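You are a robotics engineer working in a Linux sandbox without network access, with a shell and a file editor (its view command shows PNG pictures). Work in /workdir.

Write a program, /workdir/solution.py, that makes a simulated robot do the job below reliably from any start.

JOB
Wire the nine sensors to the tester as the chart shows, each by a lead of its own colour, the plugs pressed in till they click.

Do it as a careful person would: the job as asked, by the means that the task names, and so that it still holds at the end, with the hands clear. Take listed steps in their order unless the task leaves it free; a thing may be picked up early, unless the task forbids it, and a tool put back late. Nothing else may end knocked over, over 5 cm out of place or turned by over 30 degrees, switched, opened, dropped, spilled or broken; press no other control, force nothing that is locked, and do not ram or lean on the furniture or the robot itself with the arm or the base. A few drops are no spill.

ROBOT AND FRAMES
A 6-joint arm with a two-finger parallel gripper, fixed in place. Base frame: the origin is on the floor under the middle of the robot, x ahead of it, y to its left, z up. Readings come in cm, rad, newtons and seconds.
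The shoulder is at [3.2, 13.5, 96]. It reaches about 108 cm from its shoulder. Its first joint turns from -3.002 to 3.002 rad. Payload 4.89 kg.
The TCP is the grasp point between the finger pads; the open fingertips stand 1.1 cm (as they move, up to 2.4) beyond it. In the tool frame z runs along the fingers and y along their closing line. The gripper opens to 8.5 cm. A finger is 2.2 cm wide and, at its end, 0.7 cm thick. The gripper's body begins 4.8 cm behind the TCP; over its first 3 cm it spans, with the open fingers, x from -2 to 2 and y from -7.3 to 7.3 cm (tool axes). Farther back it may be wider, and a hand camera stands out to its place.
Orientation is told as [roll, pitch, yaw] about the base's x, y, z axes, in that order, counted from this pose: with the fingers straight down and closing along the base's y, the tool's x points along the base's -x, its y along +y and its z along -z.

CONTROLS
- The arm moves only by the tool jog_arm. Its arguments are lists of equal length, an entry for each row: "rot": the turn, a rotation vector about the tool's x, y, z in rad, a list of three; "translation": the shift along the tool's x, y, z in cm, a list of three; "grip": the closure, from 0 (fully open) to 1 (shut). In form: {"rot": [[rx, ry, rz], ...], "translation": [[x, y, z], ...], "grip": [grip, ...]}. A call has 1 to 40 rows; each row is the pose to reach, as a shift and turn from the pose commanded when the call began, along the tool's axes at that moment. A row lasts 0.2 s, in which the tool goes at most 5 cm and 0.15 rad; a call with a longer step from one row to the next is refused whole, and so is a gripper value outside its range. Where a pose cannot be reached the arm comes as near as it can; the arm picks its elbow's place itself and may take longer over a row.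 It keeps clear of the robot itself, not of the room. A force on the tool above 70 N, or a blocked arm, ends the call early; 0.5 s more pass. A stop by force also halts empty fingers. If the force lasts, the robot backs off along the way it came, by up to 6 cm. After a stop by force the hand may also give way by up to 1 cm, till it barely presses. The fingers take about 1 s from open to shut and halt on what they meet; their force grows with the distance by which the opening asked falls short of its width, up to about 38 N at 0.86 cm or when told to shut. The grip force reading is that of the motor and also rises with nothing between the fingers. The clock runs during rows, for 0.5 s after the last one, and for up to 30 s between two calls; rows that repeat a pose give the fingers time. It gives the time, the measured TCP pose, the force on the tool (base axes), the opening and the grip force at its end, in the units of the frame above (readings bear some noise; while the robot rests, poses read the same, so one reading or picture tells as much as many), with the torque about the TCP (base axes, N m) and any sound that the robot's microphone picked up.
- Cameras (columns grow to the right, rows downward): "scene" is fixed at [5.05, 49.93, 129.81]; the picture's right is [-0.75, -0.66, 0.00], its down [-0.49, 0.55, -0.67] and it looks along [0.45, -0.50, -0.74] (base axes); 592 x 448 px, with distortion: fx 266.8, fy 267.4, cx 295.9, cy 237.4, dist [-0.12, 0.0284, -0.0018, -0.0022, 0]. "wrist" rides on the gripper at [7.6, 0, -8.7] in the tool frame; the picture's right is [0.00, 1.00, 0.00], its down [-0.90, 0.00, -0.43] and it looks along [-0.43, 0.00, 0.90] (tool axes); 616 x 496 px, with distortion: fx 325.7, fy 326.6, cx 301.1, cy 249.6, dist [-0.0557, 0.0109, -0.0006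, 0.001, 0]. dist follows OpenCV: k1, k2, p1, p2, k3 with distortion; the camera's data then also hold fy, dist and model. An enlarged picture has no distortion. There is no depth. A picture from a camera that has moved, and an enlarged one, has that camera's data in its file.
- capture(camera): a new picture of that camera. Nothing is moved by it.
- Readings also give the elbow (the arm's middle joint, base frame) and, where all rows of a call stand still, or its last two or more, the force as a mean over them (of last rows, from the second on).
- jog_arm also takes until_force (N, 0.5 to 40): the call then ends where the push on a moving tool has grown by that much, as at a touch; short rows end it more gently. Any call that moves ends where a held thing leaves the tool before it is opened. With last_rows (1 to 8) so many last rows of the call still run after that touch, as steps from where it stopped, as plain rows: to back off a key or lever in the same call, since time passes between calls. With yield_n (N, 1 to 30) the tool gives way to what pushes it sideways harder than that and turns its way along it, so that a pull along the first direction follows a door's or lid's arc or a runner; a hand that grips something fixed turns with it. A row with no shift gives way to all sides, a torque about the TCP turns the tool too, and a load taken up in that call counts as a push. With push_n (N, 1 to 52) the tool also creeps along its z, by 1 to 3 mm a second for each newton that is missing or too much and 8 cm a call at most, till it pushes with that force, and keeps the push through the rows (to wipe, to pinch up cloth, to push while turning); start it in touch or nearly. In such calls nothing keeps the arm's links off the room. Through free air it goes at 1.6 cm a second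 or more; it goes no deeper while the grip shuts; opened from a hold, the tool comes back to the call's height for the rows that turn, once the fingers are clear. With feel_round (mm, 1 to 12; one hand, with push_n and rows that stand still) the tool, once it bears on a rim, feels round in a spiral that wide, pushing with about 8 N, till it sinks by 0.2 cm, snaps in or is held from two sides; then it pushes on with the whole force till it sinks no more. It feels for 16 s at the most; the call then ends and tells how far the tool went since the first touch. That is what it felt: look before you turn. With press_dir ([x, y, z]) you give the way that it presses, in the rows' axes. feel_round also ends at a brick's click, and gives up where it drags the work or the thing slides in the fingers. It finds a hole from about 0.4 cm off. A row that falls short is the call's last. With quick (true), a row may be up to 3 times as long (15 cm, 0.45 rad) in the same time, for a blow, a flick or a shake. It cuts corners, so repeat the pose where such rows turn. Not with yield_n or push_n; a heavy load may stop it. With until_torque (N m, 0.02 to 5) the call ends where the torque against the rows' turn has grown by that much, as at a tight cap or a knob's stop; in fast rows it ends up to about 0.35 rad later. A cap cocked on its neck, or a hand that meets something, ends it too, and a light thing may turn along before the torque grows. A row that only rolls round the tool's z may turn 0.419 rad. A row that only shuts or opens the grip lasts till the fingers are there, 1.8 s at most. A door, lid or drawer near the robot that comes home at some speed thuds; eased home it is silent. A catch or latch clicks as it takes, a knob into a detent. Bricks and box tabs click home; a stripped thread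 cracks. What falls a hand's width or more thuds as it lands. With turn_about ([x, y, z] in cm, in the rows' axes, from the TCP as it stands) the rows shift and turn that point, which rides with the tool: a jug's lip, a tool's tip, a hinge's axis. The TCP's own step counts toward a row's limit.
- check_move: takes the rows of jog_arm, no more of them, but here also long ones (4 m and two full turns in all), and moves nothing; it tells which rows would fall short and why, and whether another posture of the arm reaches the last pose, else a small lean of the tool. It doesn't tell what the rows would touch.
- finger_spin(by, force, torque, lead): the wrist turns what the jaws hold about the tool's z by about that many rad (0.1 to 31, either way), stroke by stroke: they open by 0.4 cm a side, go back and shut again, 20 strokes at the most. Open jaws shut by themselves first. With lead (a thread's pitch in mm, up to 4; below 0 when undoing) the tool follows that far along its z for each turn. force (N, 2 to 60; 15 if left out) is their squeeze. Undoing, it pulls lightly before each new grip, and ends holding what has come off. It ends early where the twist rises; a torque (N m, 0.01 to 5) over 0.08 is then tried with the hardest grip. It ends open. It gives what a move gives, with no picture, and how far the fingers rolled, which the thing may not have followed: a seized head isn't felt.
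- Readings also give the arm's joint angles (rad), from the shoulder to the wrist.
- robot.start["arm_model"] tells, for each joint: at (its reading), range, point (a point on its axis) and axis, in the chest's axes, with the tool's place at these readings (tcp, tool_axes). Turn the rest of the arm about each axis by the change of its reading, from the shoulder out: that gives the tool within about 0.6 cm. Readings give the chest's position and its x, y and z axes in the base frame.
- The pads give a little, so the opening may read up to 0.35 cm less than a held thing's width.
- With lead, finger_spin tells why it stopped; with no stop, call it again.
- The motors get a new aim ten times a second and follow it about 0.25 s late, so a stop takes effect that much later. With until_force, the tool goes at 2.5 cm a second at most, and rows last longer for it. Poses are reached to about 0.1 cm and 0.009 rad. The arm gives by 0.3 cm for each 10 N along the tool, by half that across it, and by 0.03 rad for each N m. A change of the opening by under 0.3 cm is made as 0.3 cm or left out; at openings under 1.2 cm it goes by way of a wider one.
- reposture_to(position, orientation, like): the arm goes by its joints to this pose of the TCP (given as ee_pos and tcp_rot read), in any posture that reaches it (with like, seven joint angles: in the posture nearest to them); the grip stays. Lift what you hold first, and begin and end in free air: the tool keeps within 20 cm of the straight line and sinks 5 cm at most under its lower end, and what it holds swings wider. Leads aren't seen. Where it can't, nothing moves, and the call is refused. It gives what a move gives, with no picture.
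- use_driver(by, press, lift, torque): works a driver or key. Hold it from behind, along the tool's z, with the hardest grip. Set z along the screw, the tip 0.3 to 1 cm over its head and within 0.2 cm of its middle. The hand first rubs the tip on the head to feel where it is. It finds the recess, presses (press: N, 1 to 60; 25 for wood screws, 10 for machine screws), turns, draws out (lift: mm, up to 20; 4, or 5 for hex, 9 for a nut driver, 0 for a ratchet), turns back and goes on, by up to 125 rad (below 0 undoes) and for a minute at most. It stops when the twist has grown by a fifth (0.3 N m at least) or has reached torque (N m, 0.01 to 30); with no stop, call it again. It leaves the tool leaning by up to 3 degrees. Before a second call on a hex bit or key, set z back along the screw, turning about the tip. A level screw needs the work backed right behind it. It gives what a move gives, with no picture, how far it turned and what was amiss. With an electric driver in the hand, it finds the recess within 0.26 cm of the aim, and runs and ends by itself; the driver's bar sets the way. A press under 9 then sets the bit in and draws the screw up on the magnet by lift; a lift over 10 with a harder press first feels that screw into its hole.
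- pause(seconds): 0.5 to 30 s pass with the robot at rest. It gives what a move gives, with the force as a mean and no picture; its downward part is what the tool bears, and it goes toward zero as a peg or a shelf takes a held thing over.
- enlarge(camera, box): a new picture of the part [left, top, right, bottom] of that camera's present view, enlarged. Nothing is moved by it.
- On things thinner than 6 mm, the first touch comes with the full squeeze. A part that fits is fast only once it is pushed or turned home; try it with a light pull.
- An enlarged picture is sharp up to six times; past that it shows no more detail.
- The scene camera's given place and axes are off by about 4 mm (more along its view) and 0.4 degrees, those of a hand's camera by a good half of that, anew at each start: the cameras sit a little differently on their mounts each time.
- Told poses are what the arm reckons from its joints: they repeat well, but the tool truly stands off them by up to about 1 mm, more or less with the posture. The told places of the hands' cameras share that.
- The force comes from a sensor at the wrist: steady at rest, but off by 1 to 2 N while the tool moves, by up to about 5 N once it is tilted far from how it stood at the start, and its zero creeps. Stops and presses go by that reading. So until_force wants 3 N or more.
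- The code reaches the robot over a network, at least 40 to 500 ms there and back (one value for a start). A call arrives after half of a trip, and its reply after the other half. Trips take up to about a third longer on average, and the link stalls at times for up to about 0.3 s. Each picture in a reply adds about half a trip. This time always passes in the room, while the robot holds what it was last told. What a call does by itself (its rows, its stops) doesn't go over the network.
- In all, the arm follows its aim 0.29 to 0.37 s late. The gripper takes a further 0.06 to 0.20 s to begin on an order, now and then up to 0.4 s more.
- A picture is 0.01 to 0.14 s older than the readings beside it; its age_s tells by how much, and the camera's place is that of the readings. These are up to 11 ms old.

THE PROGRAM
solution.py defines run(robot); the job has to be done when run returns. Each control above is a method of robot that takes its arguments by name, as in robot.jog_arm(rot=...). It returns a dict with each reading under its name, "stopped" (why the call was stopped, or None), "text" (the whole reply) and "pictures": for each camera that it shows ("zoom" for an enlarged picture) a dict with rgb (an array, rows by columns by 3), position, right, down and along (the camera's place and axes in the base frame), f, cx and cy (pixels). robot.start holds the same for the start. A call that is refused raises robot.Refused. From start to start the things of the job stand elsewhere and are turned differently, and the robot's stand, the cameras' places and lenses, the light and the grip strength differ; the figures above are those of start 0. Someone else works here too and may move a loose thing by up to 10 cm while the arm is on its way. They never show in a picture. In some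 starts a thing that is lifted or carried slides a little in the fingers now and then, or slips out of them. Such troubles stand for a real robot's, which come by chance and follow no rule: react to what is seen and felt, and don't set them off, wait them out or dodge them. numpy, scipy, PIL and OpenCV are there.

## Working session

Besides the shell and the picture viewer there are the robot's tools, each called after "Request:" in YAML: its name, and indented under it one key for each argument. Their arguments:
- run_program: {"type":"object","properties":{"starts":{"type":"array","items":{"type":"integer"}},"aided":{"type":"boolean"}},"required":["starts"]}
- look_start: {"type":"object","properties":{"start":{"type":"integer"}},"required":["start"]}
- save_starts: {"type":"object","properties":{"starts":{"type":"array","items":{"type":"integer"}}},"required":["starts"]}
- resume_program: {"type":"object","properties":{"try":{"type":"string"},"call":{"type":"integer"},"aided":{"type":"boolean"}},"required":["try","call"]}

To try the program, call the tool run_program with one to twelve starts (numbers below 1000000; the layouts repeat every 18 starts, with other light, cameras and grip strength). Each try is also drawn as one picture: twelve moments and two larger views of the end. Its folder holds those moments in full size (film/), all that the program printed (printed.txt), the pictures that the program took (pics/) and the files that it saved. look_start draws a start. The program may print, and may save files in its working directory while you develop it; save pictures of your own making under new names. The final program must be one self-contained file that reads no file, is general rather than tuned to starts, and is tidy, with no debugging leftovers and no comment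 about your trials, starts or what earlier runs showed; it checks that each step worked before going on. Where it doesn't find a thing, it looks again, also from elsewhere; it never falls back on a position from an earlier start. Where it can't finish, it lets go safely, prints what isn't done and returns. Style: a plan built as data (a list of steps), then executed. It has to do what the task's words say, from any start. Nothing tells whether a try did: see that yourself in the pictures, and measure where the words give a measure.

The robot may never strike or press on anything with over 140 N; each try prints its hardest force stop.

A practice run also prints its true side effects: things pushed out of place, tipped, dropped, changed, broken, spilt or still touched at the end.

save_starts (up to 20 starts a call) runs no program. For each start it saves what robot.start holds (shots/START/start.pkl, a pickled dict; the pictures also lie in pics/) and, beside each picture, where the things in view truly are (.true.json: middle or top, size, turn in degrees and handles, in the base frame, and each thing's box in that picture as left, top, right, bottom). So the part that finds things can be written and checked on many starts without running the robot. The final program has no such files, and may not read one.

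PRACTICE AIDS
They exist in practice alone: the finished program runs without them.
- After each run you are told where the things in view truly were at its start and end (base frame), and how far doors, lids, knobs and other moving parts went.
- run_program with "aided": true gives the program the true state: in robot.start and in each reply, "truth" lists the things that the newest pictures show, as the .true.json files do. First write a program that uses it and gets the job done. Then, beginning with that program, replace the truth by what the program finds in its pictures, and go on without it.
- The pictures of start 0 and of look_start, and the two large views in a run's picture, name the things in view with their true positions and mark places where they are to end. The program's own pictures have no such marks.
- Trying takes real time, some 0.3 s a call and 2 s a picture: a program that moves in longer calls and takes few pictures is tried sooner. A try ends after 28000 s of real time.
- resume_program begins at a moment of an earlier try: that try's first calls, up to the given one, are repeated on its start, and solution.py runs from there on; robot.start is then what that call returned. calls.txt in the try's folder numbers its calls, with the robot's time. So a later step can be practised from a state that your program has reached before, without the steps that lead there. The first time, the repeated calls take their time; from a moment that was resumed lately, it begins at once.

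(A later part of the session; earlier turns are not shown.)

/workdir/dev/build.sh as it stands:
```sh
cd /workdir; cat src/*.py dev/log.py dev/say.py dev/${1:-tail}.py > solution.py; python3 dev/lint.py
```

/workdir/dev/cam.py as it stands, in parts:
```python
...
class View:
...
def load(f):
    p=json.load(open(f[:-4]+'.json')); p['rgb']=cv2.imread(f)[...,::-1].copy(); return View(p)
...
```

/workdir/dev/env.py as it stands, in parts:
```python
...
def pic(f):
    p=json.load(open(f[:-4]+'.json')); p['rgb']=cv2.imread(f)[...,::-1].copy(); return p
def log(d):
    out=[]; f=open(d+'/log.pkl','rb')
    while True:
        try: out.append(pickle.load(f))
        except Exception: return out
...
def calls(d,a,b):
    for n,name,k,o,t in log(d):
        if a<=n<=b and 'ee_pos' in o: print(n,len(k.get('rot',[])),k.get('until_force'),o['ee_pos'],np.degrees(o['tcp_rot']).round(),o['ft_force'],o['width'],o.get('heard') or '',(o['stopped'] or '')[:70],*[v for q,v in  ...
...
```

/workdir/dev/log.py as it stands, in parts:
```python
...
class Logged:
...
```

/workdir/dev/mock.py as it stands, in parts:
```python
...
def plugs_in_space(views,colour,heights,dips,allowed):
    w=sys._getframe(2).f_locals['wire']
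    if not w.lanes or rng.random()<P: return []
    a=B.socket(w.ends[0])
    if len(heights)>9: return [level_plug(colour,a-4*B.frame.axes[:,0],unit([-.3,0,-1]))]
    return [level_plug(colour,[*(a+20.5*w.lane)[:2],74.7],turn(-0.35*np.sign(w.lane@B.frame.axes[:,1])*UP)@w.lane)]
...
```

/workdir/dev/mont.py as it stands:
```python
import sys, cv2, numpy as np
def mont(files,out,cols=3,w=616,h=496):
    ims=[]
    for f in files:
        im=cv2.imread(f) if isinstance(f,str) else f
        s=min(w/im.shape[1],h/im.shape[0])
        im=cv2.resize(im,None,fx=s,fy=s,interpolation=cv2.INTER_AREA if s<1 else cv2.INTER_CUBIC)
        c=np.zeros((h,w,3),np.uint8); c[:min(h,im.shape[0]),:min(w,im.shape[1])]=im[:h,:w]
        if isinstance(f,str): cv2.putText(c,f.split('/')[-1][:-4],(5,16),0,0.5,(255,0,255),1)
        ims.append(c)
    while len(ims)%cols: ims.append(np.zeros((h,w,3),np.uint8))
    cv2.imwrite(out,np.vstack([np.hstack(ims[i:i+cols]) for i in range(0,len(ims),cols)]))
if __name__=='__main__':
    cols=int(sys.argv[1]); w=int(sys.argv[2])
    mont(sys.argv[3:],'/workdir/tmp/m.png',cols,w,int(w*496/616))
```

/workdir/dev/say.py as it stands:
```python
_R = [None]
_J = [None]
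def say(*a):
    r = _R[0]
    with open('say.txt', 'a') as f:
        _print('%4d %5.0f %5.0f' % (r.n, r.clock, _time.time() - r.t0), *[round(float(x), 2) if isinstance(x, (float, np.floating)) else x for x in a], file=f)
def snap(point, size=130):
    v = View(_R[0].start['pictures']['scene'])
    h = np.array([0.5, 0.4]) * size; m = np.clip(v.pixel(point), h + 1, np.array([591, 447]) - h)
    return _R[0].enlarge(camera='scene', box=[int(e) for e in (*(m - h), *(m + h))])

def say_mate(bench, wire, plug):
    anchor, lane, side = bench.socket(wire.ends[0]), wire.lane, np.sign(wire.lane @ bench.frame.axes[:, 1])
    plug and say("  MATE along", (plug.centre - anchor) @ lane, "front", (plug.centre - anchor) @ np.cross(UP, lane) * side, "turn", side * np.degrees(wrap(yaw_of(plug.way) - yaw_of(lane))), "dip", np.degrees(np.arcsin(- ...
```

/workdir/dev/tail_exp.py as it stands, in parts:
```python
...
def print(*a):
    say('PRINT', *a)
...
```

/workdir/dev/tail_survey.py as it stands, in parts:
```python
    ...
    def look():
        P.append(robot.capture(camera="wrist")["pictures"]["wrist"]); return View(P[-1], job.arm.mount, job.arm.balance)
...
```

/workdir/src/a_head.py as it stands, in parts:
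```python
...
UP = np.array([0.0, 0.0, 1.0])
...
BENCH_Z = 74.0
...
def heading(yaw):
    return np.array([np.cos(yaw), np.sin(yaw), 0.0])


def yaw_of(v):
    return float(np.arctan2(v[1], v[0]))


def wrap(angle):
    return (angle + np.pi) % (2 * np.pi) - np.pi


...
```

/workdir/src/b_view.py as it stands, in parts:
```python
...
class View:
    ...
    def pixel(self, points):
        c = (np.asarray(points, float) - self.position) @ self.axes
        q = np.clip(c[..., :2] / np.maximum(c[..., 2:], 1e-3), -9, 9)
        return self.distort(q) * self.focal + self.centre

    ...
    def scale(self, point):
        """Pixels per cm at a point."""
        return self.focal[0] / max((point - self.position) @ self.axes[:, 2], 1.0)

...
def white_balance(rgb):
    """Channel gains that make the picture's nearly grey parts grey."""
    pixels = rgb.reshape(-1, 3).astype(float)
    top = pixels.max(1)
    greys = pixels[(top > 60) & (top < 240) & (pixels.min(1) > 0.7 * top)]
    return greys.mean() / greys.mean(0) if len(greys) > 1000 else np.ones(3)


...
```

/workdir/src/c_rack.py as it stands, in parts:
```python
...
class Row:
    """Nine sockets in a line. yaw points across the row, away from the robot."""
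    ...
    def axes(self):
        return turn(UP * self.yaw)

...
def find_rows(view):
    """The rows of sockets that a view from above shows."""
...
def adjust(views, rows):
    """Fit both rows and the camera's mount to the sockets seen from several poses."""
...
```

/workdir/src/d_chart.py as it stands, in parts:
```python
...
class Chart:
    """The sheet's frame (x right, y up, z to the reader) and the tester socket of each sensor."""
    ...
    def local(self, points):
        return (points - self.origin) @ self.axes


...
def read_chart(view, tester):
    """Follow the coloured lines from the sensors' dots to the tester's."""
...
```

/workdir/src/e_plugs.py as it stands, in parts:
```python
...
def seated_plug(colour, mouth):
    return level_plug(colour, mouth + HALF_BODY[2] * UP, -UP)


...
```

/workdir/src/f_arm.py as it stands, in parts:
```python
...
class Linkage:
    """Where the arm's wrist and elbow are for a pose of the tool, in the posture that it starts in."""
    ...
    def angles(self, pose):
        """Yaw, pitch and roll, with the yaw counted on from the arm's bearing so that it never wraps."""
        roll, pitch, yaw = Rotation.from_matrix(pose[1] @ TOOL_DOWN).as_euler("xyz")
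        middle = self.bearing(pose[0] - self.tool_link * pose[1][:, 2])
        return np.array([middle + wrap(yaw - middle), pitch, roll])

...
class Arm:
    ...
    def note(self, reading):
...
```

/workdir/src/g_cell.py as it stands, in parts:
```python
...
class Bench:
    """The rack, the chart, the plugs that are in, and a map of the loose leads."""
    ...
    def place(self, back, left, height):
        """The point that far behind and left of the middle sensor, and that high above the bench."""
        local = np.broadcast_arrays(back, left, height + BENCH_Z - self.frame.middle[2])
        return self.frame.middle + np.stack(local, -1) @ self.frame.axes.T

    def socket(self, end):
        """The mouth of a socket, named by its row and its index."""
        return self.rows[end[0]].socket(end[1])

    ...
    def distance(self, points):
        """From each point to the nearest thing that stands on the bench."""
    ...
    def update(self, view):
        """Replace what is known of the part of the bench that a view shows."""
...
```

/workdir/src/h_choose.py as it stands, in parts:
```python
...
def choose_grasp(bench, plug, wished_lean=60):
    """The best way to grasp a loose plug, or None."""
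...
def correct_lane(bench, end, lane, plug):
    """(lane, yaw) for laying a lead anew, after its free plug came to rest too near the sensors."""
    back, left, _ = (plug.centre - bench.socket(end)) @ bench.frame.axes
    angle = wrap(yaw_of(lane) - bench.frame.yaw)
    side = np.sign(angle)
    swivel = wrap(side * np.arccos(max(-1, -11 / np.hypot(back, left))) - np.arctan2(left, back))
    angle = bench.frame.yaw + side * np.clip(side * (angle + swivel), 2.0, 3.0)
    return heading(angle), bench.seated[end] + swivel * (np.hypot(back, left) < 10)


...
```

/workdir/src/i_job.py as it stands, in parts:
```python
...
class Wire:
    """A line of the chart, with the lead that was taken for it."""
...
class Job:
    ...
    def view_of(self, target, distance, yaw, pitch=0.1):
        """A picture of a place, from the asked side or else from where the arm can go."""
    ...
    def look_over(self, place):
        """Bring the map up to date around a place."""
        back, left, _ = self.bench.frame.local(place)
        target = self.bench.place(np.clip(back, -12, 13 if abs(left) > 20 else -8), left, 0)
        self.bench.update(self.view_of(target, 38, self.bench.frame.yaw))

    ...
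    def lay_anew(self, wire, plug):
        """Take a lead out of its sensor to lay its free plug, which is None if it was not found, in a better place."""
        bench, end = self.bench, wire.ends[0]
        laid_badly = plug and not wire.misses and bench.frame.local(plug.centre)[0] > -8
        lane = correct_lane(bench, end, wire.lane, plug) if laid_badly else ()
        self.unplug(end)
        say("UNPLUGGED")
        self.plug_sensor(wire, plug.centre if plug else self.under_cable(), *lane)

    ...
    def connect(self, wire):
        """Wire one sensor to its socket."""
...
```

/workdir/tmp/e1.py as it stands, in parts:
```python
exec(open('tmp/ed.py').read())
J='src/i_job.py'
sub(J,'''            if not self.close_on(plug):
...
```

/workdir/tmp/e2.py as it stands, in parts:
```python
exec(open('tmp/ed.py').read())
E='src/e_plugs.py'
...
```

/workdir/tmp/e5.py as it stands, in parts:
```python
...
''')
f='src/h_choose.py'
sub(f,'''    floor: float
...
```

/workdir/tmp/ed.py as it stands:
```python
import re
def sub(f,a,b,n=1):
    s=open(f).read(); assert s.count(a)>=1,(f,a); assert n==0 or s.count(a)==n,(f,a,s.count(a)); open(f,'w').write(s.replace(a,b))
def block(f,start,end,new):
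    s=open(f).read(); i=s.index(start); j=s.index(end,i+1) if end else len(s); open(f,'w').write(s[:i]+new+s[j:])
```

View /workdir/tmp/a.png

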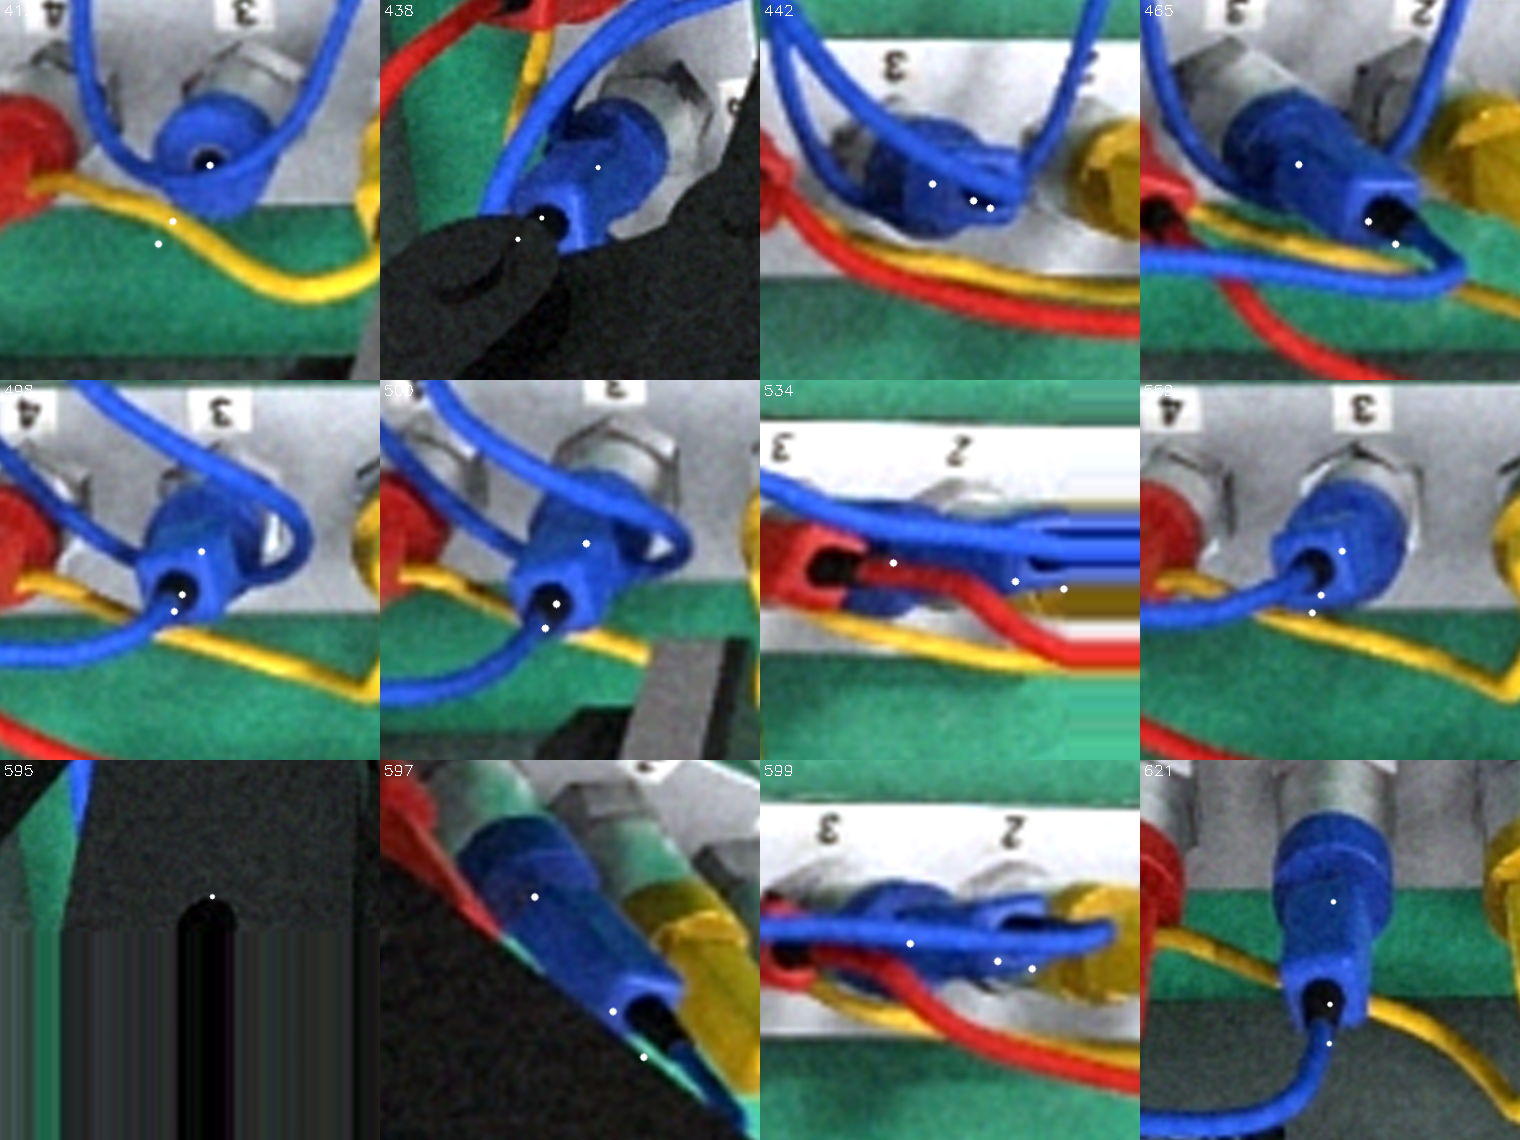

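```bash
cd /workdir && cat > dev/fin.py <<'EOF'
"""python3 dev/fin.py dir a b : compact call list of a final (log-less) run"""
exec(open('/workdir/dev/env.py').read())
def callpics(d):
    C=[l.split() for l in open(d+'/calls.txt')]; C=[c for c in C if c[0].isdigit()]
    fs=sorted(glob.glob(d+'/pics/*.png'),key=lambda f:int(os.path.basename(f).split('_')[0]))[2:]
    return C,dict(zip([int(c[0]) for c in C if c[3] in('capture','enlarge')],fs))
def cal(d):
    fs=sorted(glob.glob(d+'/pics/*_wrist.png'),key=lambda f:int(os.path.basename(f).split('_')[0]))
    b=white_balance(pic(fs[0])['rgb']); V=[View(pic(f),np.zeros(6),b) for f in fs[1:10]]
    rows,mount=adjust(V,find_rows(V[0])); return rows,mount,b,V
if __name__=='__main__' and sys.argv[0].endswith('fin.py'):
    C,P=callpics(sys.argv[1]); t0=0; out=''
    for c in C:
        n=int(c[0]); t=float(c[1])
        if int(sys.argv[2])<=n<=int(sys.argv[3]):
            out+=f" [{n}:{os.path.basename(P[n]).split('_')[0]}{os.path.basename(P[n]).split('_')[1][0]}]" if n in P else ' %.0f'%(t-t0)
        t0=t
    print(out)
EOF
python3 dev/fin.py keep/025_start118 18 150; cat dev/tail_exp.py | head -30
```

```text
 [18:021w] 23 3 [21:025z] 2 1 2 [25:030z] 9 5 4 5 [30:038z] 7 [32:041z] 1 2 2 1 1 2 6 6 [41:053w] 2 [43:055w] 3 [45:057w] 5 7 1 3 21 3 4 [53:068z] 5 [55:071z] 1 2 2 1 1 2 6 6 [64:082w] 2 [66:084w] 3 [68:086w] 6 7 2 3 21 3 4 [76:097z] 5 [78:100z] 1 2 2 1 1 2 6 6 [87:110w] 2 [89:112w] 3 [91:114w] 6 7 1 3 21 3 4 [99:124z] 5 [101:126z] 1 2 2 1 1 2 6 6 [110:136w] 2 [112:139w] 3 [114:141w] 6 7 1 3 21 3 4 [122:151z] 5 [124:153z] 1 2 2 1 1 2 6 6 [133:163w] 2 [135:165w] 3 [137:167w] 6 7 1 3 21 3 4 [145:177z] 5 [147:179z] 1 2 2
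CASES = {(55.65, 1.76, 110.62): [(0, [1.48, 27.94, -5.97], 90.0, 125.0), (8, [1.37, -30.98, -5.97], -90.0, -125.0)], (54.91, 11.24, 104.33): [(0, [2.59, 28.08, -5.94], 90.0, 125.0)], (38.43, -37.28, 102.54): [(6, [-16.04, 18.07, -5.94], 90.0, 125.0)], (35.31, 36.56, 108.21): [(6, [-12.55, 15.85, -5.93], 90.0, 125.0)], (55.25, 7.35, 107.35): [(2, [-10.95, -15.93, -5.96], 75.0, 117.0)]}
def _run(robot):
    job = Job(robot); job.survey(); b = job.bench
    for sensor, at, yaw, lane in CASES[tuple(robot.start['ee_pos'])][:1]:
        wire = Wire(sensor, b.chart.wiring[sensor])
        plug = min(b.loose, key=lambda p: np.linalg.norm(b.frame.local(p.centre) - at))
        wire.lead = b.trace(plug); say('WIRE', wire, 'curl', wire.lead.curl, False)
        lane = heading(b.frame.yaw + np.radians(lane)); yaw = b.frame.yaw + np.radians(yaw)
        # a sensor whose lane is free
        room = b.room(b.without(wire.lead))
        wire.sensor = max(range(sensor % 3, 9, 3), key=lambda s: room[b.cells(b.frame.socket(s) + np.outer(np.arange(14, 29), lane))].min())
        job.pick(plug, 60); b.take(wire.lead); job.secure(wire, 60)
        mid = b.socket(wire.ends[0]) + 9 * lane
        _move = job.arm.move
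        def move(*g, **k):
            r = _move(*g, **k)
            if k.get('step') != 0.25: snap(mid, 150)
            return r
        job.arm.move = move
        job.plug_sensor(wire, job.under_cable(), lane, yaw)
        for k in range(2):
            try:
                job.advance(wire); break
            except Trouble as t:
                say('TROUBLE', t); job.let_go()
_print = print
def print(*a):
    say('PRINT', *a)
def run(robot):
    import traceback
```

```bash
cd /workdir && python3 - <<'EOF'
exec(open('dev/fin.py').read())
d='keep/025_start118/pics/'
fs=[glob.glob(d+'%03d_*.png'%k)[0] for k in (53,55,57,86,114,167)]
mont(fs,'tmp/a.png',3,560,450)
rows,mount,b,V=cal('keep/025_start118')
st=pickle.load(open('/workdir/shots/10/start.pkl','rb'))
B=Bench(Linkage(st),rows,read_chart(V[3],rows['tester']))
for v in V[:1]+V[4:]: B.update(v)
B.seated[('sensor',4)]=0
for a,c in ((53,55),(82,84),(110,112),(136,139)):
    W=[View(pic(glob.glob(d+'%03d_*.png'%k)[0]),mount,b) for k in (a,c)]
    P=plugs_in_space(W,'yellow',BENCH_Z+np.arange(.7,2,.4),np.arange(0,1,.25),lambda at:B.distance(at)>.4)
    for p in P: g=choose_grasp(B,p); print(B.frame.local(p.centre),p.way,g and (g.cost,g.lean))
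EOF
```

```text
  fits []
  fits []
  fits []
  fits []
```

View /workdir/tmp/a.png

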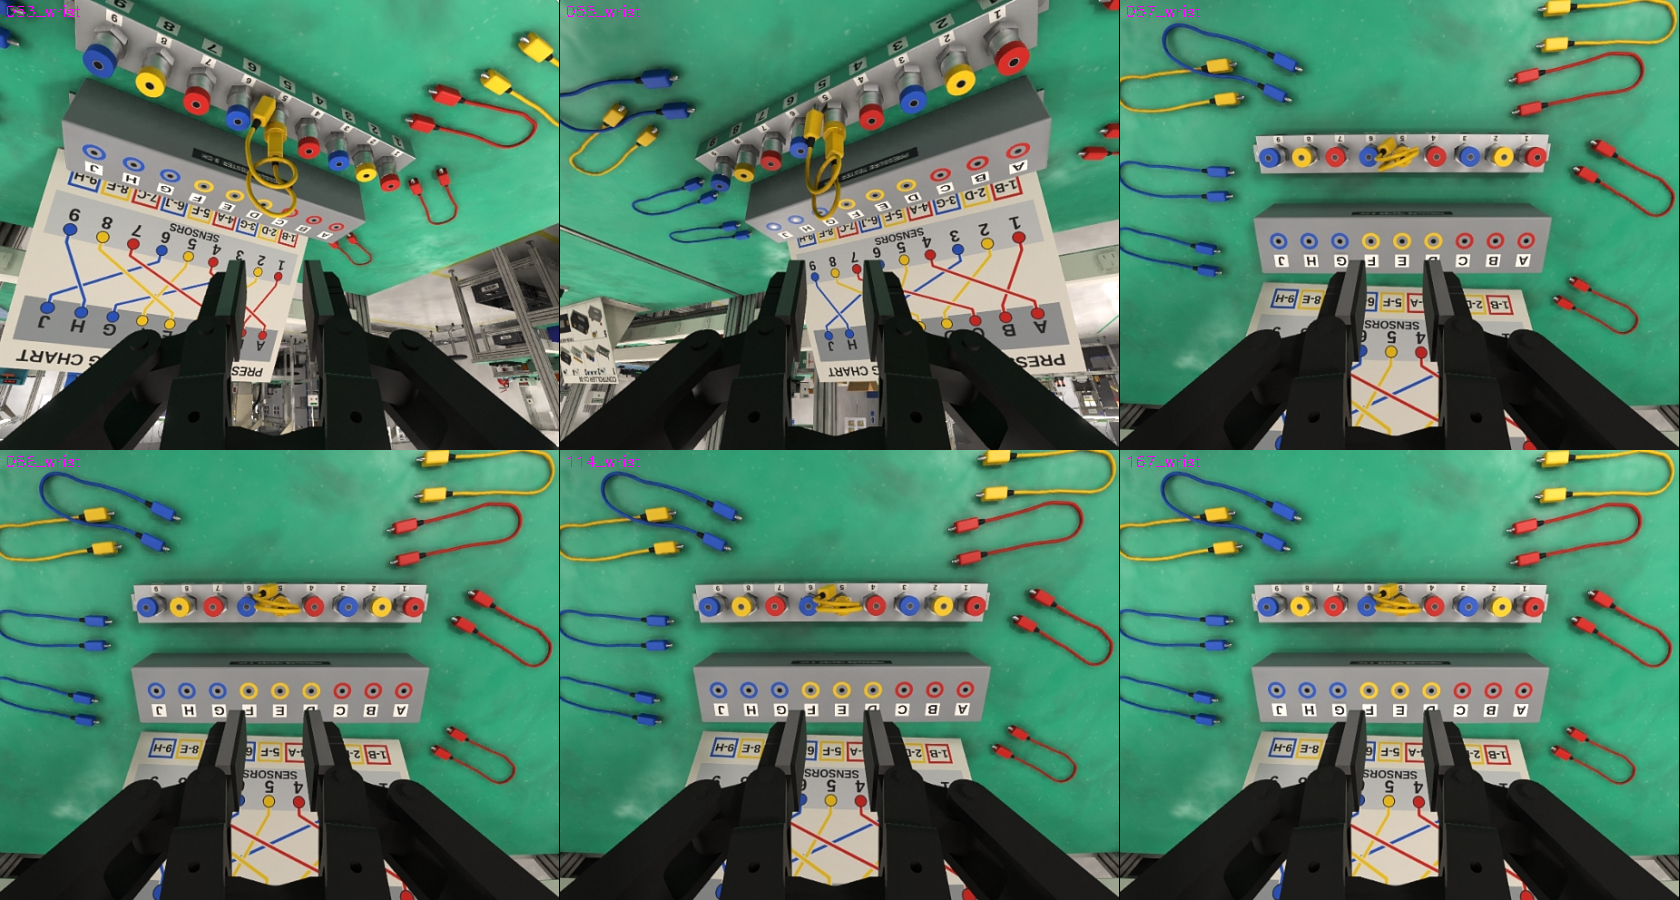

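```bash
cd /workdir && cat > tmp/v8.py <<'EOF'
exec(open('dev/fin.py').read())
say=lambda *a:None
D='keep/025_start118'
rows,mount,b,V=cal(D); C,P=callpics(D)
st=pickle.load(open('/workdir/shots/10/start.pkl','rb'))
B=Bench(Linkage(st),rows,read_chart(V[3],rows['tester']))
for v in V[:1]+V[4:]: B.update(v)
def handyaw(n):
    v=View(pic(P[n])); return np.degrees(wrap(yaw_of(v.axes[:,0])-np.pi/2-B.frame.yaw))
for n in range(41,330,23):
    if n not in P: break
    W=[View(pic(P[k]),mount,b) for k in (n,n+2)]
    y=handyaw(n-9); B.seated[('sensor',4)]=np.radians(y)
    Q=plugs_in_space(W,'yellow',BENCH_Z+np.arange(.7,11,.4),np.arange(0,1.6,.25),lambda at:(B.distance(at)>.4)&(np.linalg.norm(at-B.frame.middle,axis=-1)<12))
    for p in Q:
        g=choose_grasp(B,p); l,yy=correct_lane(B,('sensor',4),heading(np.sign(y)*2.2),p)
        print(n,round(y),B.frame.local(p.centre),p.way,g and (g.cost,g.lean),np.degrees([yaw_of(l),yy]))
EOF
python3 tmp/v8.py; python3 dev/fin.py keep/025_start118 265 330;  python3 dev/fin.py keep/025_start118 740 825
```

```text
41 -150 [-1.08 -1.86 -1.61] [-0.28  0.29 -0.91] None [-171.86 -210.06]
64 180 [-1.73 -1.47 -1.68] [-0.11  0.39 -0.91] None [114.62 139.44]
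87 -175 [-1.52 -1.8  -1.62] [-0.17  0.36 -0.92] None [-171.86 -225.06]
110 180 [-1.66 -1.54 -1.66] [-0.12  0.37 -0.92] None [114.62 136.86]
133 -178 [-1.69 -1.46 -1.68] [-0.13  0.41 -0.9 ] None [-166.93 -219.18]
156 -174 [-1.61 -1.57 -1.65] [-0.16  0.39 -0.9 ] None [-170.38 -218.35]
179 -173 [-1.61 -1.56 -1.67] [-0.17  0.4  -0.9 ] None [-170.15 -217.43]
202 -180 [-1.7  -1.45 -1.7 ] [-0.12  0.4  -0.91] None [-166.53 -220.18]
225 -175 [-1.68 -1.55 -1.64] [-0.15  0.4  -0.91] None [-168.77 -218.07]
248 -173 [-1.62 -1.52 -1.68] [-0.17  0.4  -0.9 ] None [-169.25 -216.31]
271 -179 [-1.61 -1.59 -1.67] [-0.15  0.39 -0.91] None [-170.66 -223.39]
294 -178 [-2.57 -0.63  6.74] [-0.32  0.06 -0.95] (np.float64(1.561190760070072), np.float64(1.0471975511965976)) [-139.85 -192.17]
294 -178 [-1.91 -1.48 -1.04] [-0.13  0.39 -0.91] None [-163.8  -216.13]
294 -178 [-1.78 -1.46 -1.44] [-0.14  0.4  -0.9 ] None [-165.4  -217.73]
294 -178 [ 4.32 -0.98 -6.09] [-0.33 -0.92 -0.23] None [-171.86 -345.59]
294 -178 [ 1.34 -1.69 -0.05] [ 0.06 -0.76 -0.64] (np.float64(5.448545564135642), np.float64(0.8726646259971648)) [-171.86 -306.9 ]
294 -178 [-2.72  8.92  6.14] [ 0.11  0.19 -0.97] (np.float64(1.656535375426294), np.float64(1.0471975511965976)) [-114.56 -105.33]
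 2 1 2 2 6 6 [271:314w] 2 [273:316w] 3 [275:318w] 6 7 1 3 21 3 4 [283:327z] 5 [285:329z] 1 2 2 1 1 2 6 6 [294:338w] 1 [296:340w] 2 [298:342w] 1 [300:344w] 1 [302:346w] 2 [304:348w] 2 [306:350w] 2 [308:352w] 2 [310:354w] 1 [312:356w] 2 [314:359w] 2 [316:361w] 2 [318:363w] 6 3 [321:366z] 2 1 1 [325:370z] 8 5 2 5 [330:375z]
 1 2 1 1 [744:803z] 2 9 5 3 5 [750:809z] 6 [752:811z] 2 2 2 1 1 2 6 4 [761:820w] 2 [763:822w] 3 [765:824w] 4 3 [768:827z] 2 2 2 [772:831z] 5 4 9 [776:835z] 6 [778:837z] 1 2 2 1 1 2 6 4 [787:847w] 2 [789:849w] 2 [791:851w] 2 [793:853w] 2 [795:855w] 3 [797:857w] 4 3 [800:860z] 2 2 1 [804:864z] 15 [806:866z] 6 [808:868z] 2 2 2 1 1 2 6 2 [817:877w] 2 [819:879w] 2 [821:881w] 2 [823:883w] 1 2
```

Request:
save_starts:
  starts: [118,119]

```text
shots/118: start.pkl, pics/000_scene.true.json, pics/000_wrist.true.json
shots/119: start.pkl, pics/000_scene.true.json, pics/000_wrist.true.json
```

```bash
cd /workdir && ls dev; cat > tmp/e3.py <<'EOF'
exec(open('tmp/ed.py').read())
sub('src/h_choose.py','''    angle = bench.frame.yaw + side * np.clip(side * (angle + swivel), 2.0, 3.0)
    return heading(angle), bench.seated[end] + swivel * (np.hypot(back, left) < 10)
''','''    slant = np.clip(side * (angle + swivel), 2.0, 3.0)
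    yaw = bench.seated[end] - bench.frame.yaw + swivel * (np.hypot(back, left) < 10)
    if abs(yaw) > np.pi:     # the wrist gets there the other way round
        side, yaw = -side, wrap(yaw)
    return heading(bench.frame.yaw + side * slant), bench.frame.yaw + yaw
''')
sub('src/i_job.py','''        lane = correct_lane(bench, end, wire.lane, plug) if laid_badly else ()
''','''        # Two corrections of a lane are tried, and then another lane.
        lane = correct_lane(bench, end, wire.lane, plug) if laid_badly and len(wire.lanes) % 3 else ()
''')
EOF
python3 tmp/e3.py
```

```text
audit.py
base.py
brief.py
build.sh
cam.py
cases.py
env.py
exp1.py
fin.py
final.py
lint.py
log.py
mock.py
mont.py
odd.py
say.py
seat.py
tail.py
tail_check.py
tail_exp.py
tail_survey.py
```

```bash
cd /workdir && cat dev/tail_check.py | head -20; cat > dev/mkres.py <<'EOF'
"""python3 dev/mkres.py dir start body.py : builds dev/tail_res.py that rebuilds the job's state for resume_program"""
exec(open('/workdir/dev/fin.py').read())
import base64
rows,mount,b,V=cal(sys.argv[1]); chart=read_chart(V[3],rows['tester'])
st=pickle.load(open(f'/workdir/shots/{sys.argv[2]}/start.pkl','rb'))
for p in st['pictures'].values(): p['rgb']=p['rgb'].shape
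st.pop('truth',None)
blob=base64.b64encode(pickle.dumps((st,{k:(r.middle,r.yaw) for k,r in rows.items()},mount,b,(chart.origin,chart.axes,chart.wiring))))
open('/workdir/dev/tail_res.py','w').write(f'''
import base64 as _b64
_BLOB={blob!r}
_print = print
def print(*a):
    say('PRINT', *a)
def run(robot):
    import traceback
    robot = _R[0] = Logged(robot)
    try:
        st,rows,mount,bal,chart=_pickle.loads(_b64.b64decode(_BLOB))
        for p in st['pictures'].values(): p['rgb']=np.zeros(p['rgb'],np.uint8)
        robot.start=st
        job=Job(robot); arm=job.arm; arm.mount,arm.balance=mount,bal
        arm.note(robot.pause(seconds=0.5)); arm.aim=arm.pose; arm.opening=arm.width
        job.bench=Bench(arm.linkage,{{k:Row(*r) for k,r in rows.items()}},Chart(*chart))
        body(job)
    except Exception:
        say(traceback.format_exc()[-600:])
'''+open(sys.argv[3]).read())
EOF
cat > tmp/body1.py <<'EOF'
def body(job):
    b=job.bench
    for s in (0,1,2,3,4,6,7):
        b.seated[('sensor',s)]=-1.3; b.seated[('tester',b.chart.wiring[s])]=1.3
    b.update(job.arm.look())
    job.look_over(b.place(3,-30,0))
    for s in (8,):
        job.connect(Wire(s,b.chart.wiring[s]))
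    # pictures for working on the check
    for left in (9,-9):
        for swivel,pitch in ((0,-1.0),(0.7,-0.9),(-0.7,-0.9),(0,-0.7),(0.7,-0.5),(-0.7,-0.5),(0,-0.1),(0,0.3),(1.2,-0.3),(-1.2,-0.3)):
            try:
                job.view_of(b.place(5,left,9),30,b.frame.yaw+swivel,pitch); say('VIEW',left,swivel,pitch,job.arm.linkage.angles(job.arm.pose))
            except Trouble as t: say('TROUBLE',t)
EOF
python3 dev/mkres.py keep/025_start119 119 tmp/body1.py && sh dev/build.sh tail_res
```

```text
def run(robot):
    import pickle
    arm = Arm(robot)
    rng = np.random.default_rng(int(robot.start['ee_pos'][0] * 100))
    arm.move((np.array([60., 10, 110]), tool_axes(0)))
    out = []
    while len(out) < 500:
        p = np.array([rng.uniform(42, 75), rng.uniform(-45, 65), rng.uniform(76, 100)])
        pose = p, tool_axes(rng.uniform(-np.pi, np.pi), rng.choice([1.05, 1.05, 0.9, 0.8, 0.5, 0.3, 0, -0.5, -0.8]), 0)
        if not arm.linkage.solve(pose): continue
        poses = arm.linkage.rows([arm.aim, pose], 4, 0.12)
        if len(poses) > 40 or not all(arm.linkage.solve(q) for q in poses): continue
        position, axes = arm.aim
        r = robot.check_move(rot=[turn_between(axes, r).tolist() for _, r in poses], translation=[((p - position) @ axes).tolist() for p, _ in poses], grip=[0.7] * len(poses))
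        out.append((poses, {k: v for k, v in r.items() if k not in ('pictures', 'truth')}))
    pickle.dump(({k: v for k, v in robot.start.items() if k not in ('pictures', 'truth')}, out), open('check.pkl', 'wb'))
```

Request:
resume_program:
  try: "025_start119"
  call: 415
  aided: true

```text
start 119: the program ran to its end; ended at 1741 s after 246 calls; force stops 0; side effects: none; picture: runs/027_start119/film.png
truly, at the start (base frame, cm): red lead middle [65.0, 24.3, 74.4]; red plug middle [65.9, 14.9, 74.7], turned -153.0 degrees; red plug middle [69.5, 16.6, 74.7], turned -71.0 degrees; yellow lead middle [65.7, 32.5, 74.3]; yellow plug middle [66.9, 23.2, 74.7], turned 114.0 degrees; yellow plug middle [70.7, 24.5, 74.7], turned -24.0 degrees; blue lead middle [67.8, -40.8, 74.5]; blue plug middle [64.5, -32.0, 74.7], turned -90.0 degrees; blue plug middle [68.0, -31.3, 74.7], turned -79.0 degrees; red lead middle [74.0, 32.4, 74.3]; red plug middle [76.0, 23.2, 74.7], turned -67.0 degrees; red plug middle [79.6, 24.8, 74.7], turned -31.0 degrees; yellow lead middle [75.0, -11.3, 74.3]; yellow plug middle [69.9, -3.8, 74.7], turned -101.0 degrees; yellow plug middle [73.3, -1.7, 74.7], turned 94.0 degrees; blue lead middle [82.3, -41.0, 74.3]
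truly, at the end (base frame, cm): red lead middle [86.1, -0.7, 84.9]; red plug middle [80.5, -9.0, 82.0], turned -104.0 degrees; red plug middle [91.0, 7.0, 82.4], turned -92.0 degrees; yellow lead middle [84.7, -5.2, 84.4]; yellow plug middle [80.5, -13.1, 82.0], turned -89.0 degrees; yellow plug middle [91.0, -1.0, 82.4], turned -179.0 degrees; blue lead middle [87.0, -11.4, 84.5]; blue plug middle [91.0, -13.0, 82.4], turned 96.0 degrees; blue plug middle [80.5, -17.0, 82.0], turned 75.0 degrees; red lead middle [86.4, 17.5, 85.5]; red plug middle [80.5, 14.9, 82.1], turned -77.0 degrees; yellow lead middle [85.1, 5.4, 82.5]; yellow plug middle [80.5, 11.0, 82.0], turned -89.0 degrees; yellow plug middle [91.0, 3.1, 82.5], turned -1.0 degrees; blue lead middle [83.8, -2.2, 85.6]; blue plug middle [80.4, 7.0, 82.4], turned -83.0 degrees
```

```bash
cd /workdir; cp -r runs/027_start119 keep/; python3 dev/brief.py runs/027_start119 | cut -c1-900; cat > tmp/v4.py <<'EOF'
exec(open('dev/env.py').read())
for d,p in ((sys.argv[1],[80.5,7,82]),):
    last=None; out=[]
    for n,name,k,o,t in log(d):
        if o.get('heard'): out.append((n,o['heard']))
        if o.get('stopped') and 'until_force' in k and k['until_force']<9: out.append((n,'F%.0f'%np.linalg.norm(o['ft_force'])))
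        if name not in('capture','enlarge'): continue
        for th in o.get('truth') or []:
            if 'plug' in th['name'] and np.linalg.norm(np.array(th['centre'])-p)<1.2:
                c=(np.round(np.array(th['centre'])-p,1).tolist(),th.get('tilt',0))
                if c!=last: out.append((n,c))
                last=c
    print(d,n,out[:70])
EOF
python3 tmp/v4.py runs/027_start119
```

```text
== runs/027_start119 D14 D14 D14 D14 D14 D14 D14 D14 D14 D14 D14 D14 <28>RESEAT ('tester', 4) 4 0 14 <35>RESEAT ('tester', 5) 6 0 14 <42>RESEAT ('sensor', 4) 6 0 14 <49>RESEAT ('sensor', 3) 7 0 14 <56>RESEAT ('sensor', 0) 8 0 14 <63>RESEAT ('sensor', 7) 9 0 14 <70>RESEAT ('sensor', 6) 9 0 14 <77>RESEAT ('sensor', 2) 9 0 14 <84>RESEAT ('sensor', 1) 9 0 14 <91>RESEAT ('tester', 0) 10 0 14 <98>RESEAT ('tester', 3) 10 0 14 <105>RESEAT ('tester', 6) 11 0 14 <112>RESEAT ('tester', 2) 12 0 14 <119>RESEAT ('tester', 1) 12 0 14 <126>PRINT A plug was heard to come out, but was not found.
[126] 9-H c0: P15/c5 P15/c5 h36 X<136> X<138> X<140> X<142> !<143>the_lead_is_caught.
[159] 9-H c-1: P55 h79 -.5 * y75/125 M<186>(23 1 t-16) P50 h49 y6/3 -.6 * <208>VIEW 9 0 -1.0 [ 0. -1. 0.] <210>VIEW 9 0.7 -0.9 [ 0.7 -0.9 -0. ] <212>VIEW 9 -0.7 -0.9 [-0.7 -0.9 -0. ] <214>VIEW 9 0 -0.7 [-0. -0.7 -0. ] <216>VIEW 9 0.7 -0.5 [ 0.7 -0.5 0.01] <218>VIEW 9 -0.7 -0.5 [-0.7 -0.5 0. ] <220>VIEW 9 0 -0.1 [ 0. -0.1 -0. ] <222>VIEW 9 0 0.3 [ 0. -0.1 -0. ] <224>VIEW 9 1.2 -0.3 [ 1.2 -0.3 0. ] <226>VIEW 9 -1.2 -0.3 [-1.2 -0.3 0.01] <228>VIEW -9 0 -1.0 [-0. -1. 0.] <230>VIEW -9 0.7 -0.9 [ 0.7 -0.9 -0. ] <232>VIEW -9 -0.7 -0.9 [-0.71 -0.9 0.01] <234>VIEW -9 0 -0.7 [ 0. -0.7 -0. ] <236>VIEW -9 0.7 -0.5 [ 0.7 -0.5 -0. ] <238>VIEW -9 -0.7 -0.5 [-0.7 -0.5 -0. ] <240>VIEW -9 0 -0.1 [-0. -0.1 0. ] <242>VIEW -9 0 0.3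 [-0. -0.1 0. ] <244>VIEW -9 1.2 -0.3 [ 1.2 -0.3 -0.01] <246>VIEW -9 -1.2 -0.3 [-1.2 -0.3 -0. ]  end ['246', '1741', '941']
runs/027_start119 246 [(136, 'F1'), (138, 'F2'), (140, 'F2'), (142, 'F2'), (149, 'F4'), (150, 'F4'), (176, 'snap'), (202, 'snap')]
```

```bash
cd /workdir && cat > tmp/v9.py <<'EOF'
exec(open('dev/env.py').read())
L=log('runs/027_start119')
print([ (n,name,len(o.get('truth') or [])) for n,name,k,o,t in L[:6]], L[3][3].keys())
for n,name,k,o,t in L:
    if (70<=n<=91 or 130<=n<=177) and name=='jog_arm': print(n,np.round(o['ee_pos'],2),np.round(o['ft_force']),o['width'],o.get('heard'),(o['stopped'] or '')[:20])
EOF
python3 tmp/v9.py | cut -c1-200
```

```text
[(0, 'start', 16), (1, 'pause', 16), (2, 'capture', 16), (3, 'jog_arm', 16), (4, 'capture', 16), (5, 'jog_arm', 16)] dict_keys(['stopped', 'text', 'clock', 'ee_pos', 'tcp_rot', 'ft_force', 'moment', '
70 [ 80.51  -9.47 100.17] [1. 2. 0.] 2.6 None 
71 [79.6  -5.57 99.2 ] [1. 1. 1.] 2.6 None 
72 [80.06 -7.5  83.76] [2. 2. 1.] 2.6 None 
73 [80.05 -7.5  83.79] [3. 4. 1.] 1.93 None 
74 [80.06 -7.5  83.77] [2. 1. 1.] 1.93 None 
75 [80.06 -7.5  83.77] [2. 2. 1.] 2.76 None 
76 [79.55 -5.62 87.16] [2. 1. 0.] 2.76 None 
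77 [ 79.55  -5.6  100.19] [1. 1. 0.] 2.76 None 
78 [80.4  10.51 99.2 ] [2. 1. 1.] 2.76 None 
79 [80.51  8.5  83.7 ] [2. 2. 2.] 2.76 None 
80 [80.55  8.47 83.73] [3. 0. 2.] 1.4 None 
81 [80.54  8.47 83.7 ] [2. 1. 1.] 1.4 None 
82 [80.54  8.47 83.71] [1. 1. 1.] 2.6 None 
83 [80.46 10.53 87.24] [1. 1. 1.] 2.6 None 
84 [ 80.45  10.51 100.22] [1. 1. 1.] 2.6 None 
85 [80.5  14.49 99.2 ] [2. 1. 1.] 2.6 None 
86 [80.44 12.51 83.74] [2. 2. 1.] 2.6 None 
87 [80.46 12.53 83.78] [2. 2. 2.] 1.4 None 
88 [80.48 12.55 83.71] [2. 1. 2.] 1.4 None 
89 [80.48 12.55 83.72] [2. 2. 1.] 2.6 None 
90 [80.5  14.5  87.16] [2. 1. 1.] 2.6 None 
91 [ 80.49  14.51 100.22] [2. 1. 0.] 2.6 None 
130 [67.77 13.1  79.2 ] [ 0. -0.  1.] 3.8 None 
132 [67.91 12.97 76.82] [ 0. -0.  2.] 3.8 None 
133 [67.91 12.97 76.83] [ 0. -1.  1.] 1.4 None 
134 [67.92 13.02 78.82] [ 0. -0.  1.] 1.4 None 
136 [66.29 12.93 93.77] [ 1. -1.  0.] 1.4 None stopped in row 5: th
137 [66.26 12.94 85.75] [ 0. -0.  2.] 1.4 None 
138 [68.55 12.87 96.26] [ 2. -1. -1.] 1.4 None stopped in row 4: th
139 [68.47 12.93 88.27] [ 0. -0.  1.] 1.4 None 
140 [69.76 14.3  98.16] [ 2. -1. -0.] 1.4 None stopped in row 4: th
141 [69.73 14.2  90.19] [ 0. -0.  1.] 1.4 None 
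142 [ 71.56  12.03 100.27] [ 1. -0. -2.] 1.4 None stopped in row 4: th
143 [71.5  12.11 92.32] [0. 0. 1.] 1.4 None 
145 [ 63.88  11.72 122.07] [1. 0. 1.] 1.4 None 
146 [ 69.87  -8.9  107.13] [ 0. -0.  1.] 1.4 None 
147 [ 69.25 -22.87  89.79] [ 0. -0.  1.] 1.4 None 
148 [ 69.15 -23.89  79.09] [2. 2. 1.] 1.4 None 
149 [ 69.13 -23.88  76.58] [2. 2. 2.] 1.4 None stopped in row 1: th
150 [ 69.13 -23.87  76.58] [2. 1. 2.] 1.4 None stopped in row 1: th
151 [ 69.12 -23.87  76.58] [2. 2. 1.] 2.6 None 
152 [ 69.26 -21.58  79.81] [2. 2. 1.] 2.6 None 
153 [ 69.31 -21.58  92.87] [2. 2. 0.] 2.6 None 
154 [ 75.17 -23.9  102.61] [0. 0. 1.] 2.6 None 
156 [ 75.02 -25.11 102.55] [0. 0. 1.] 2.6 None 
158 [ 74.58  13.57 102.61] [ 0. -0.  1.] 2.6 None 
160 [ 68.26 -22.68  84.45] [1. 2. 0.] 3.8 None 
161 [ 68.24 -22.66  78.47] [1. 2. 0.] 3.8 None 
163 [ 68.33 -22.7   76.44] [1. 2. 0.] 3.8 None 
164 [ 68.33 -22.7   76.44] [1. 2. 0.] 1.4 None 
165 [ 68.3  -22.67  78.44] [ 1.  1. -0.] 1.4 None 
167 [ 71.2  -23.2   98.41] [1. 1. 0.] 1.4 None 
168 [ 72.96 -23.41 107.33] [ 0. -0.  0.] 1.4 None 
169 [ 66.1    0.01 107.34] [-0. -0.  1.] 1.4 None 
170 [ 75.24 -13.07  91.1 ] [0. 0. 1.] 1.4 None 
172 [ 80.4  -17.54  86.21] [-0. -1.  0.] 1.4 None 
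174 [ 80.34 -17.51  85.5 ] [-0. -1.  1.] 1.4 None 
175 [ 80.35 -17.55  84.5 ] [ 0. -1.  1.] 1.4 None stopped in row 8: th
176 [ 80.36 -17.52  83.99] [-6.  2. 24.] 1.4 snap 
177 [ 80.37 -17.51  83.99] [-1. -1.  1.] 1.4 None 
```

```bash
cd /workdir && cat > tmp/v9.py <<'EOF'
exec(open('dev/fin.py').read())
L=log('runs/027_start119')
last=None
for n,name,k,o,t in L:
    for th in o.get('truth') or []:
        if 'plug' in th['name'] and np.linalg.norm(np.array(th['centre'])-[80.5,7,82])<1.5 and th!=last: print(n,name,th); last=th
print([ (th['name'],th['centre']) for th in L[-1][3]['truth']][:16])
rows,mount,b,V=cal('keep/025_start119')
fs=sorted(glob.glob('keep/027_start119/pics/*.png'),key=lambda f:int(os.path.basename(f).split('_')[0]))
ns=[n for n,name,k,o,t in L if name in('capture','enlarge')]
print(len(fs),len(ns)); P=dict(zip(ns,fs[len(fs)-len(ns):]))
up=seated_plug('blue',rows['sensor'].socket(2))
ims=[]
for k in (4,12,20,158,208,210,212,220):
    v=View(pic(P[k]),mount,b)
    p=v.pixel(up.centre); r=int(v.scale(up.centre)*3.5)
    K=6; im=cv2.resize(np.clip(bgr(v)*1.7,0,255).astype(np.uint8),None,fx=K,fy=K,interpolation=cv2.INTER_CUBIC)
    for q in (up.tail,up.centre+1.4*UP,up.centre-1.4*UP): cv2.circle(im,ip(v.pixel(q)*K+2.5),4,(255,255,255),-1)
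    im=cv2.getRectSubPix(im,(2*r*K,2*r*K),tuple(map(float,p*K))); im=cv2.resize(im,(380,380))
    cv2.putText(im,str(k),(3,15),0,0.5,(255,255,255),1); ims.append(im)
cv2.imwrite('tmp/a.png',np.vstack([np.hstack(ims[i:i+4]) for i in range(0,len(ims),4)]))
EOF
python3 tmp/v9.py | cut -c1-900
```

```text
[('red lead', [86.1, -0.7, 84.9]), ('red plug', [80.5, -9.0, 82.0]), ('red plug', [91.0, 7.0, 82.4]), ('yellow lead', [84.7, -5.2, 84.4]), ('yellow plug', [80.5, -13.1, 82.0]), ('yellow plug', [91.0, -1.0, 82.4]), ('blue lead', [87.0, -11.4, 84.5]), ('blue plug', [91.0, -13.0, 82.4]), ('blue plug', [80.5, -17.0, 82.0]), ('red lead', [86.4, 17.5, 85.5]), ('red plug', [80.5, 14.9, 82.1]), ('red plug', [91.0, 11.0, 82.4]), ('yellow lead', [85.1, 5.4, 82.5]), ('yellow plug', [80.5, 11.0, 82.0]), ('yellow plug', [91.0, 3.1, 82.5]), ('blue lead', [83.8, -2.2, 85.6])]
52 52Traceback (most recent call last):
  File "/workdir/tmp/v9.py", line 15, in <module>
    v=View(pic(P[k]),mount,b)
               ~^^^
KeyError: 158
```

View /workdir/tmp/a.png

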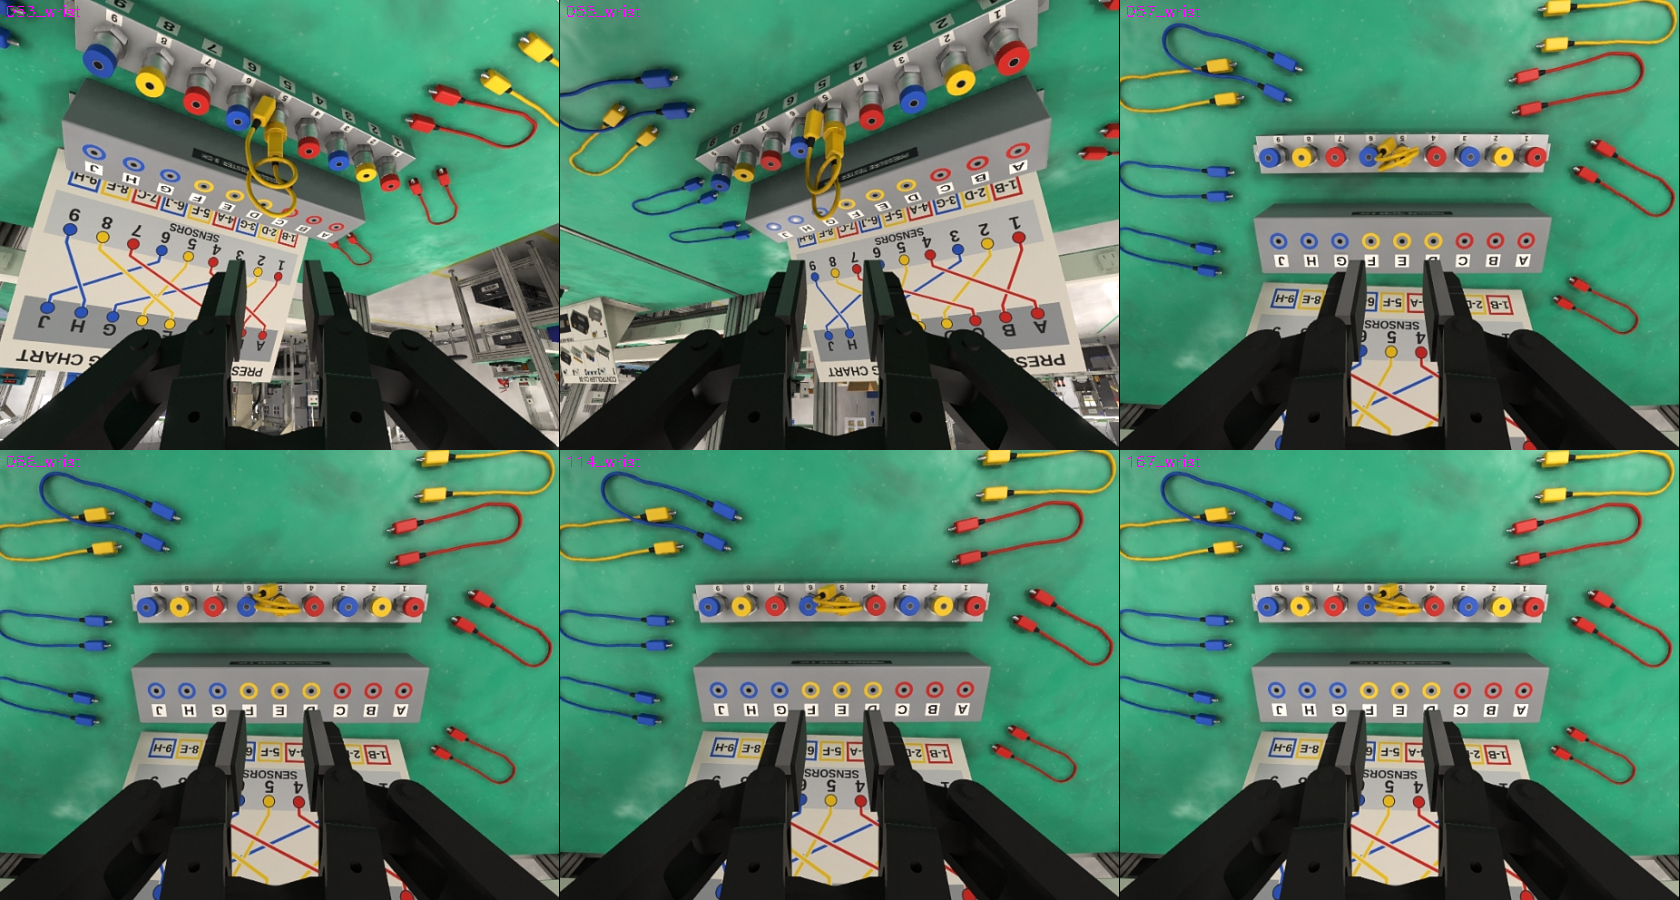

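```bash
cd /workdir && sed -i 's/(4,12,20,158,208,210,212,220)/(4,12,20,159,208,210,212,220)/' tmp/v9.py && python3 tmp/v9.py >/dev/null
```

```text
(no output)
```

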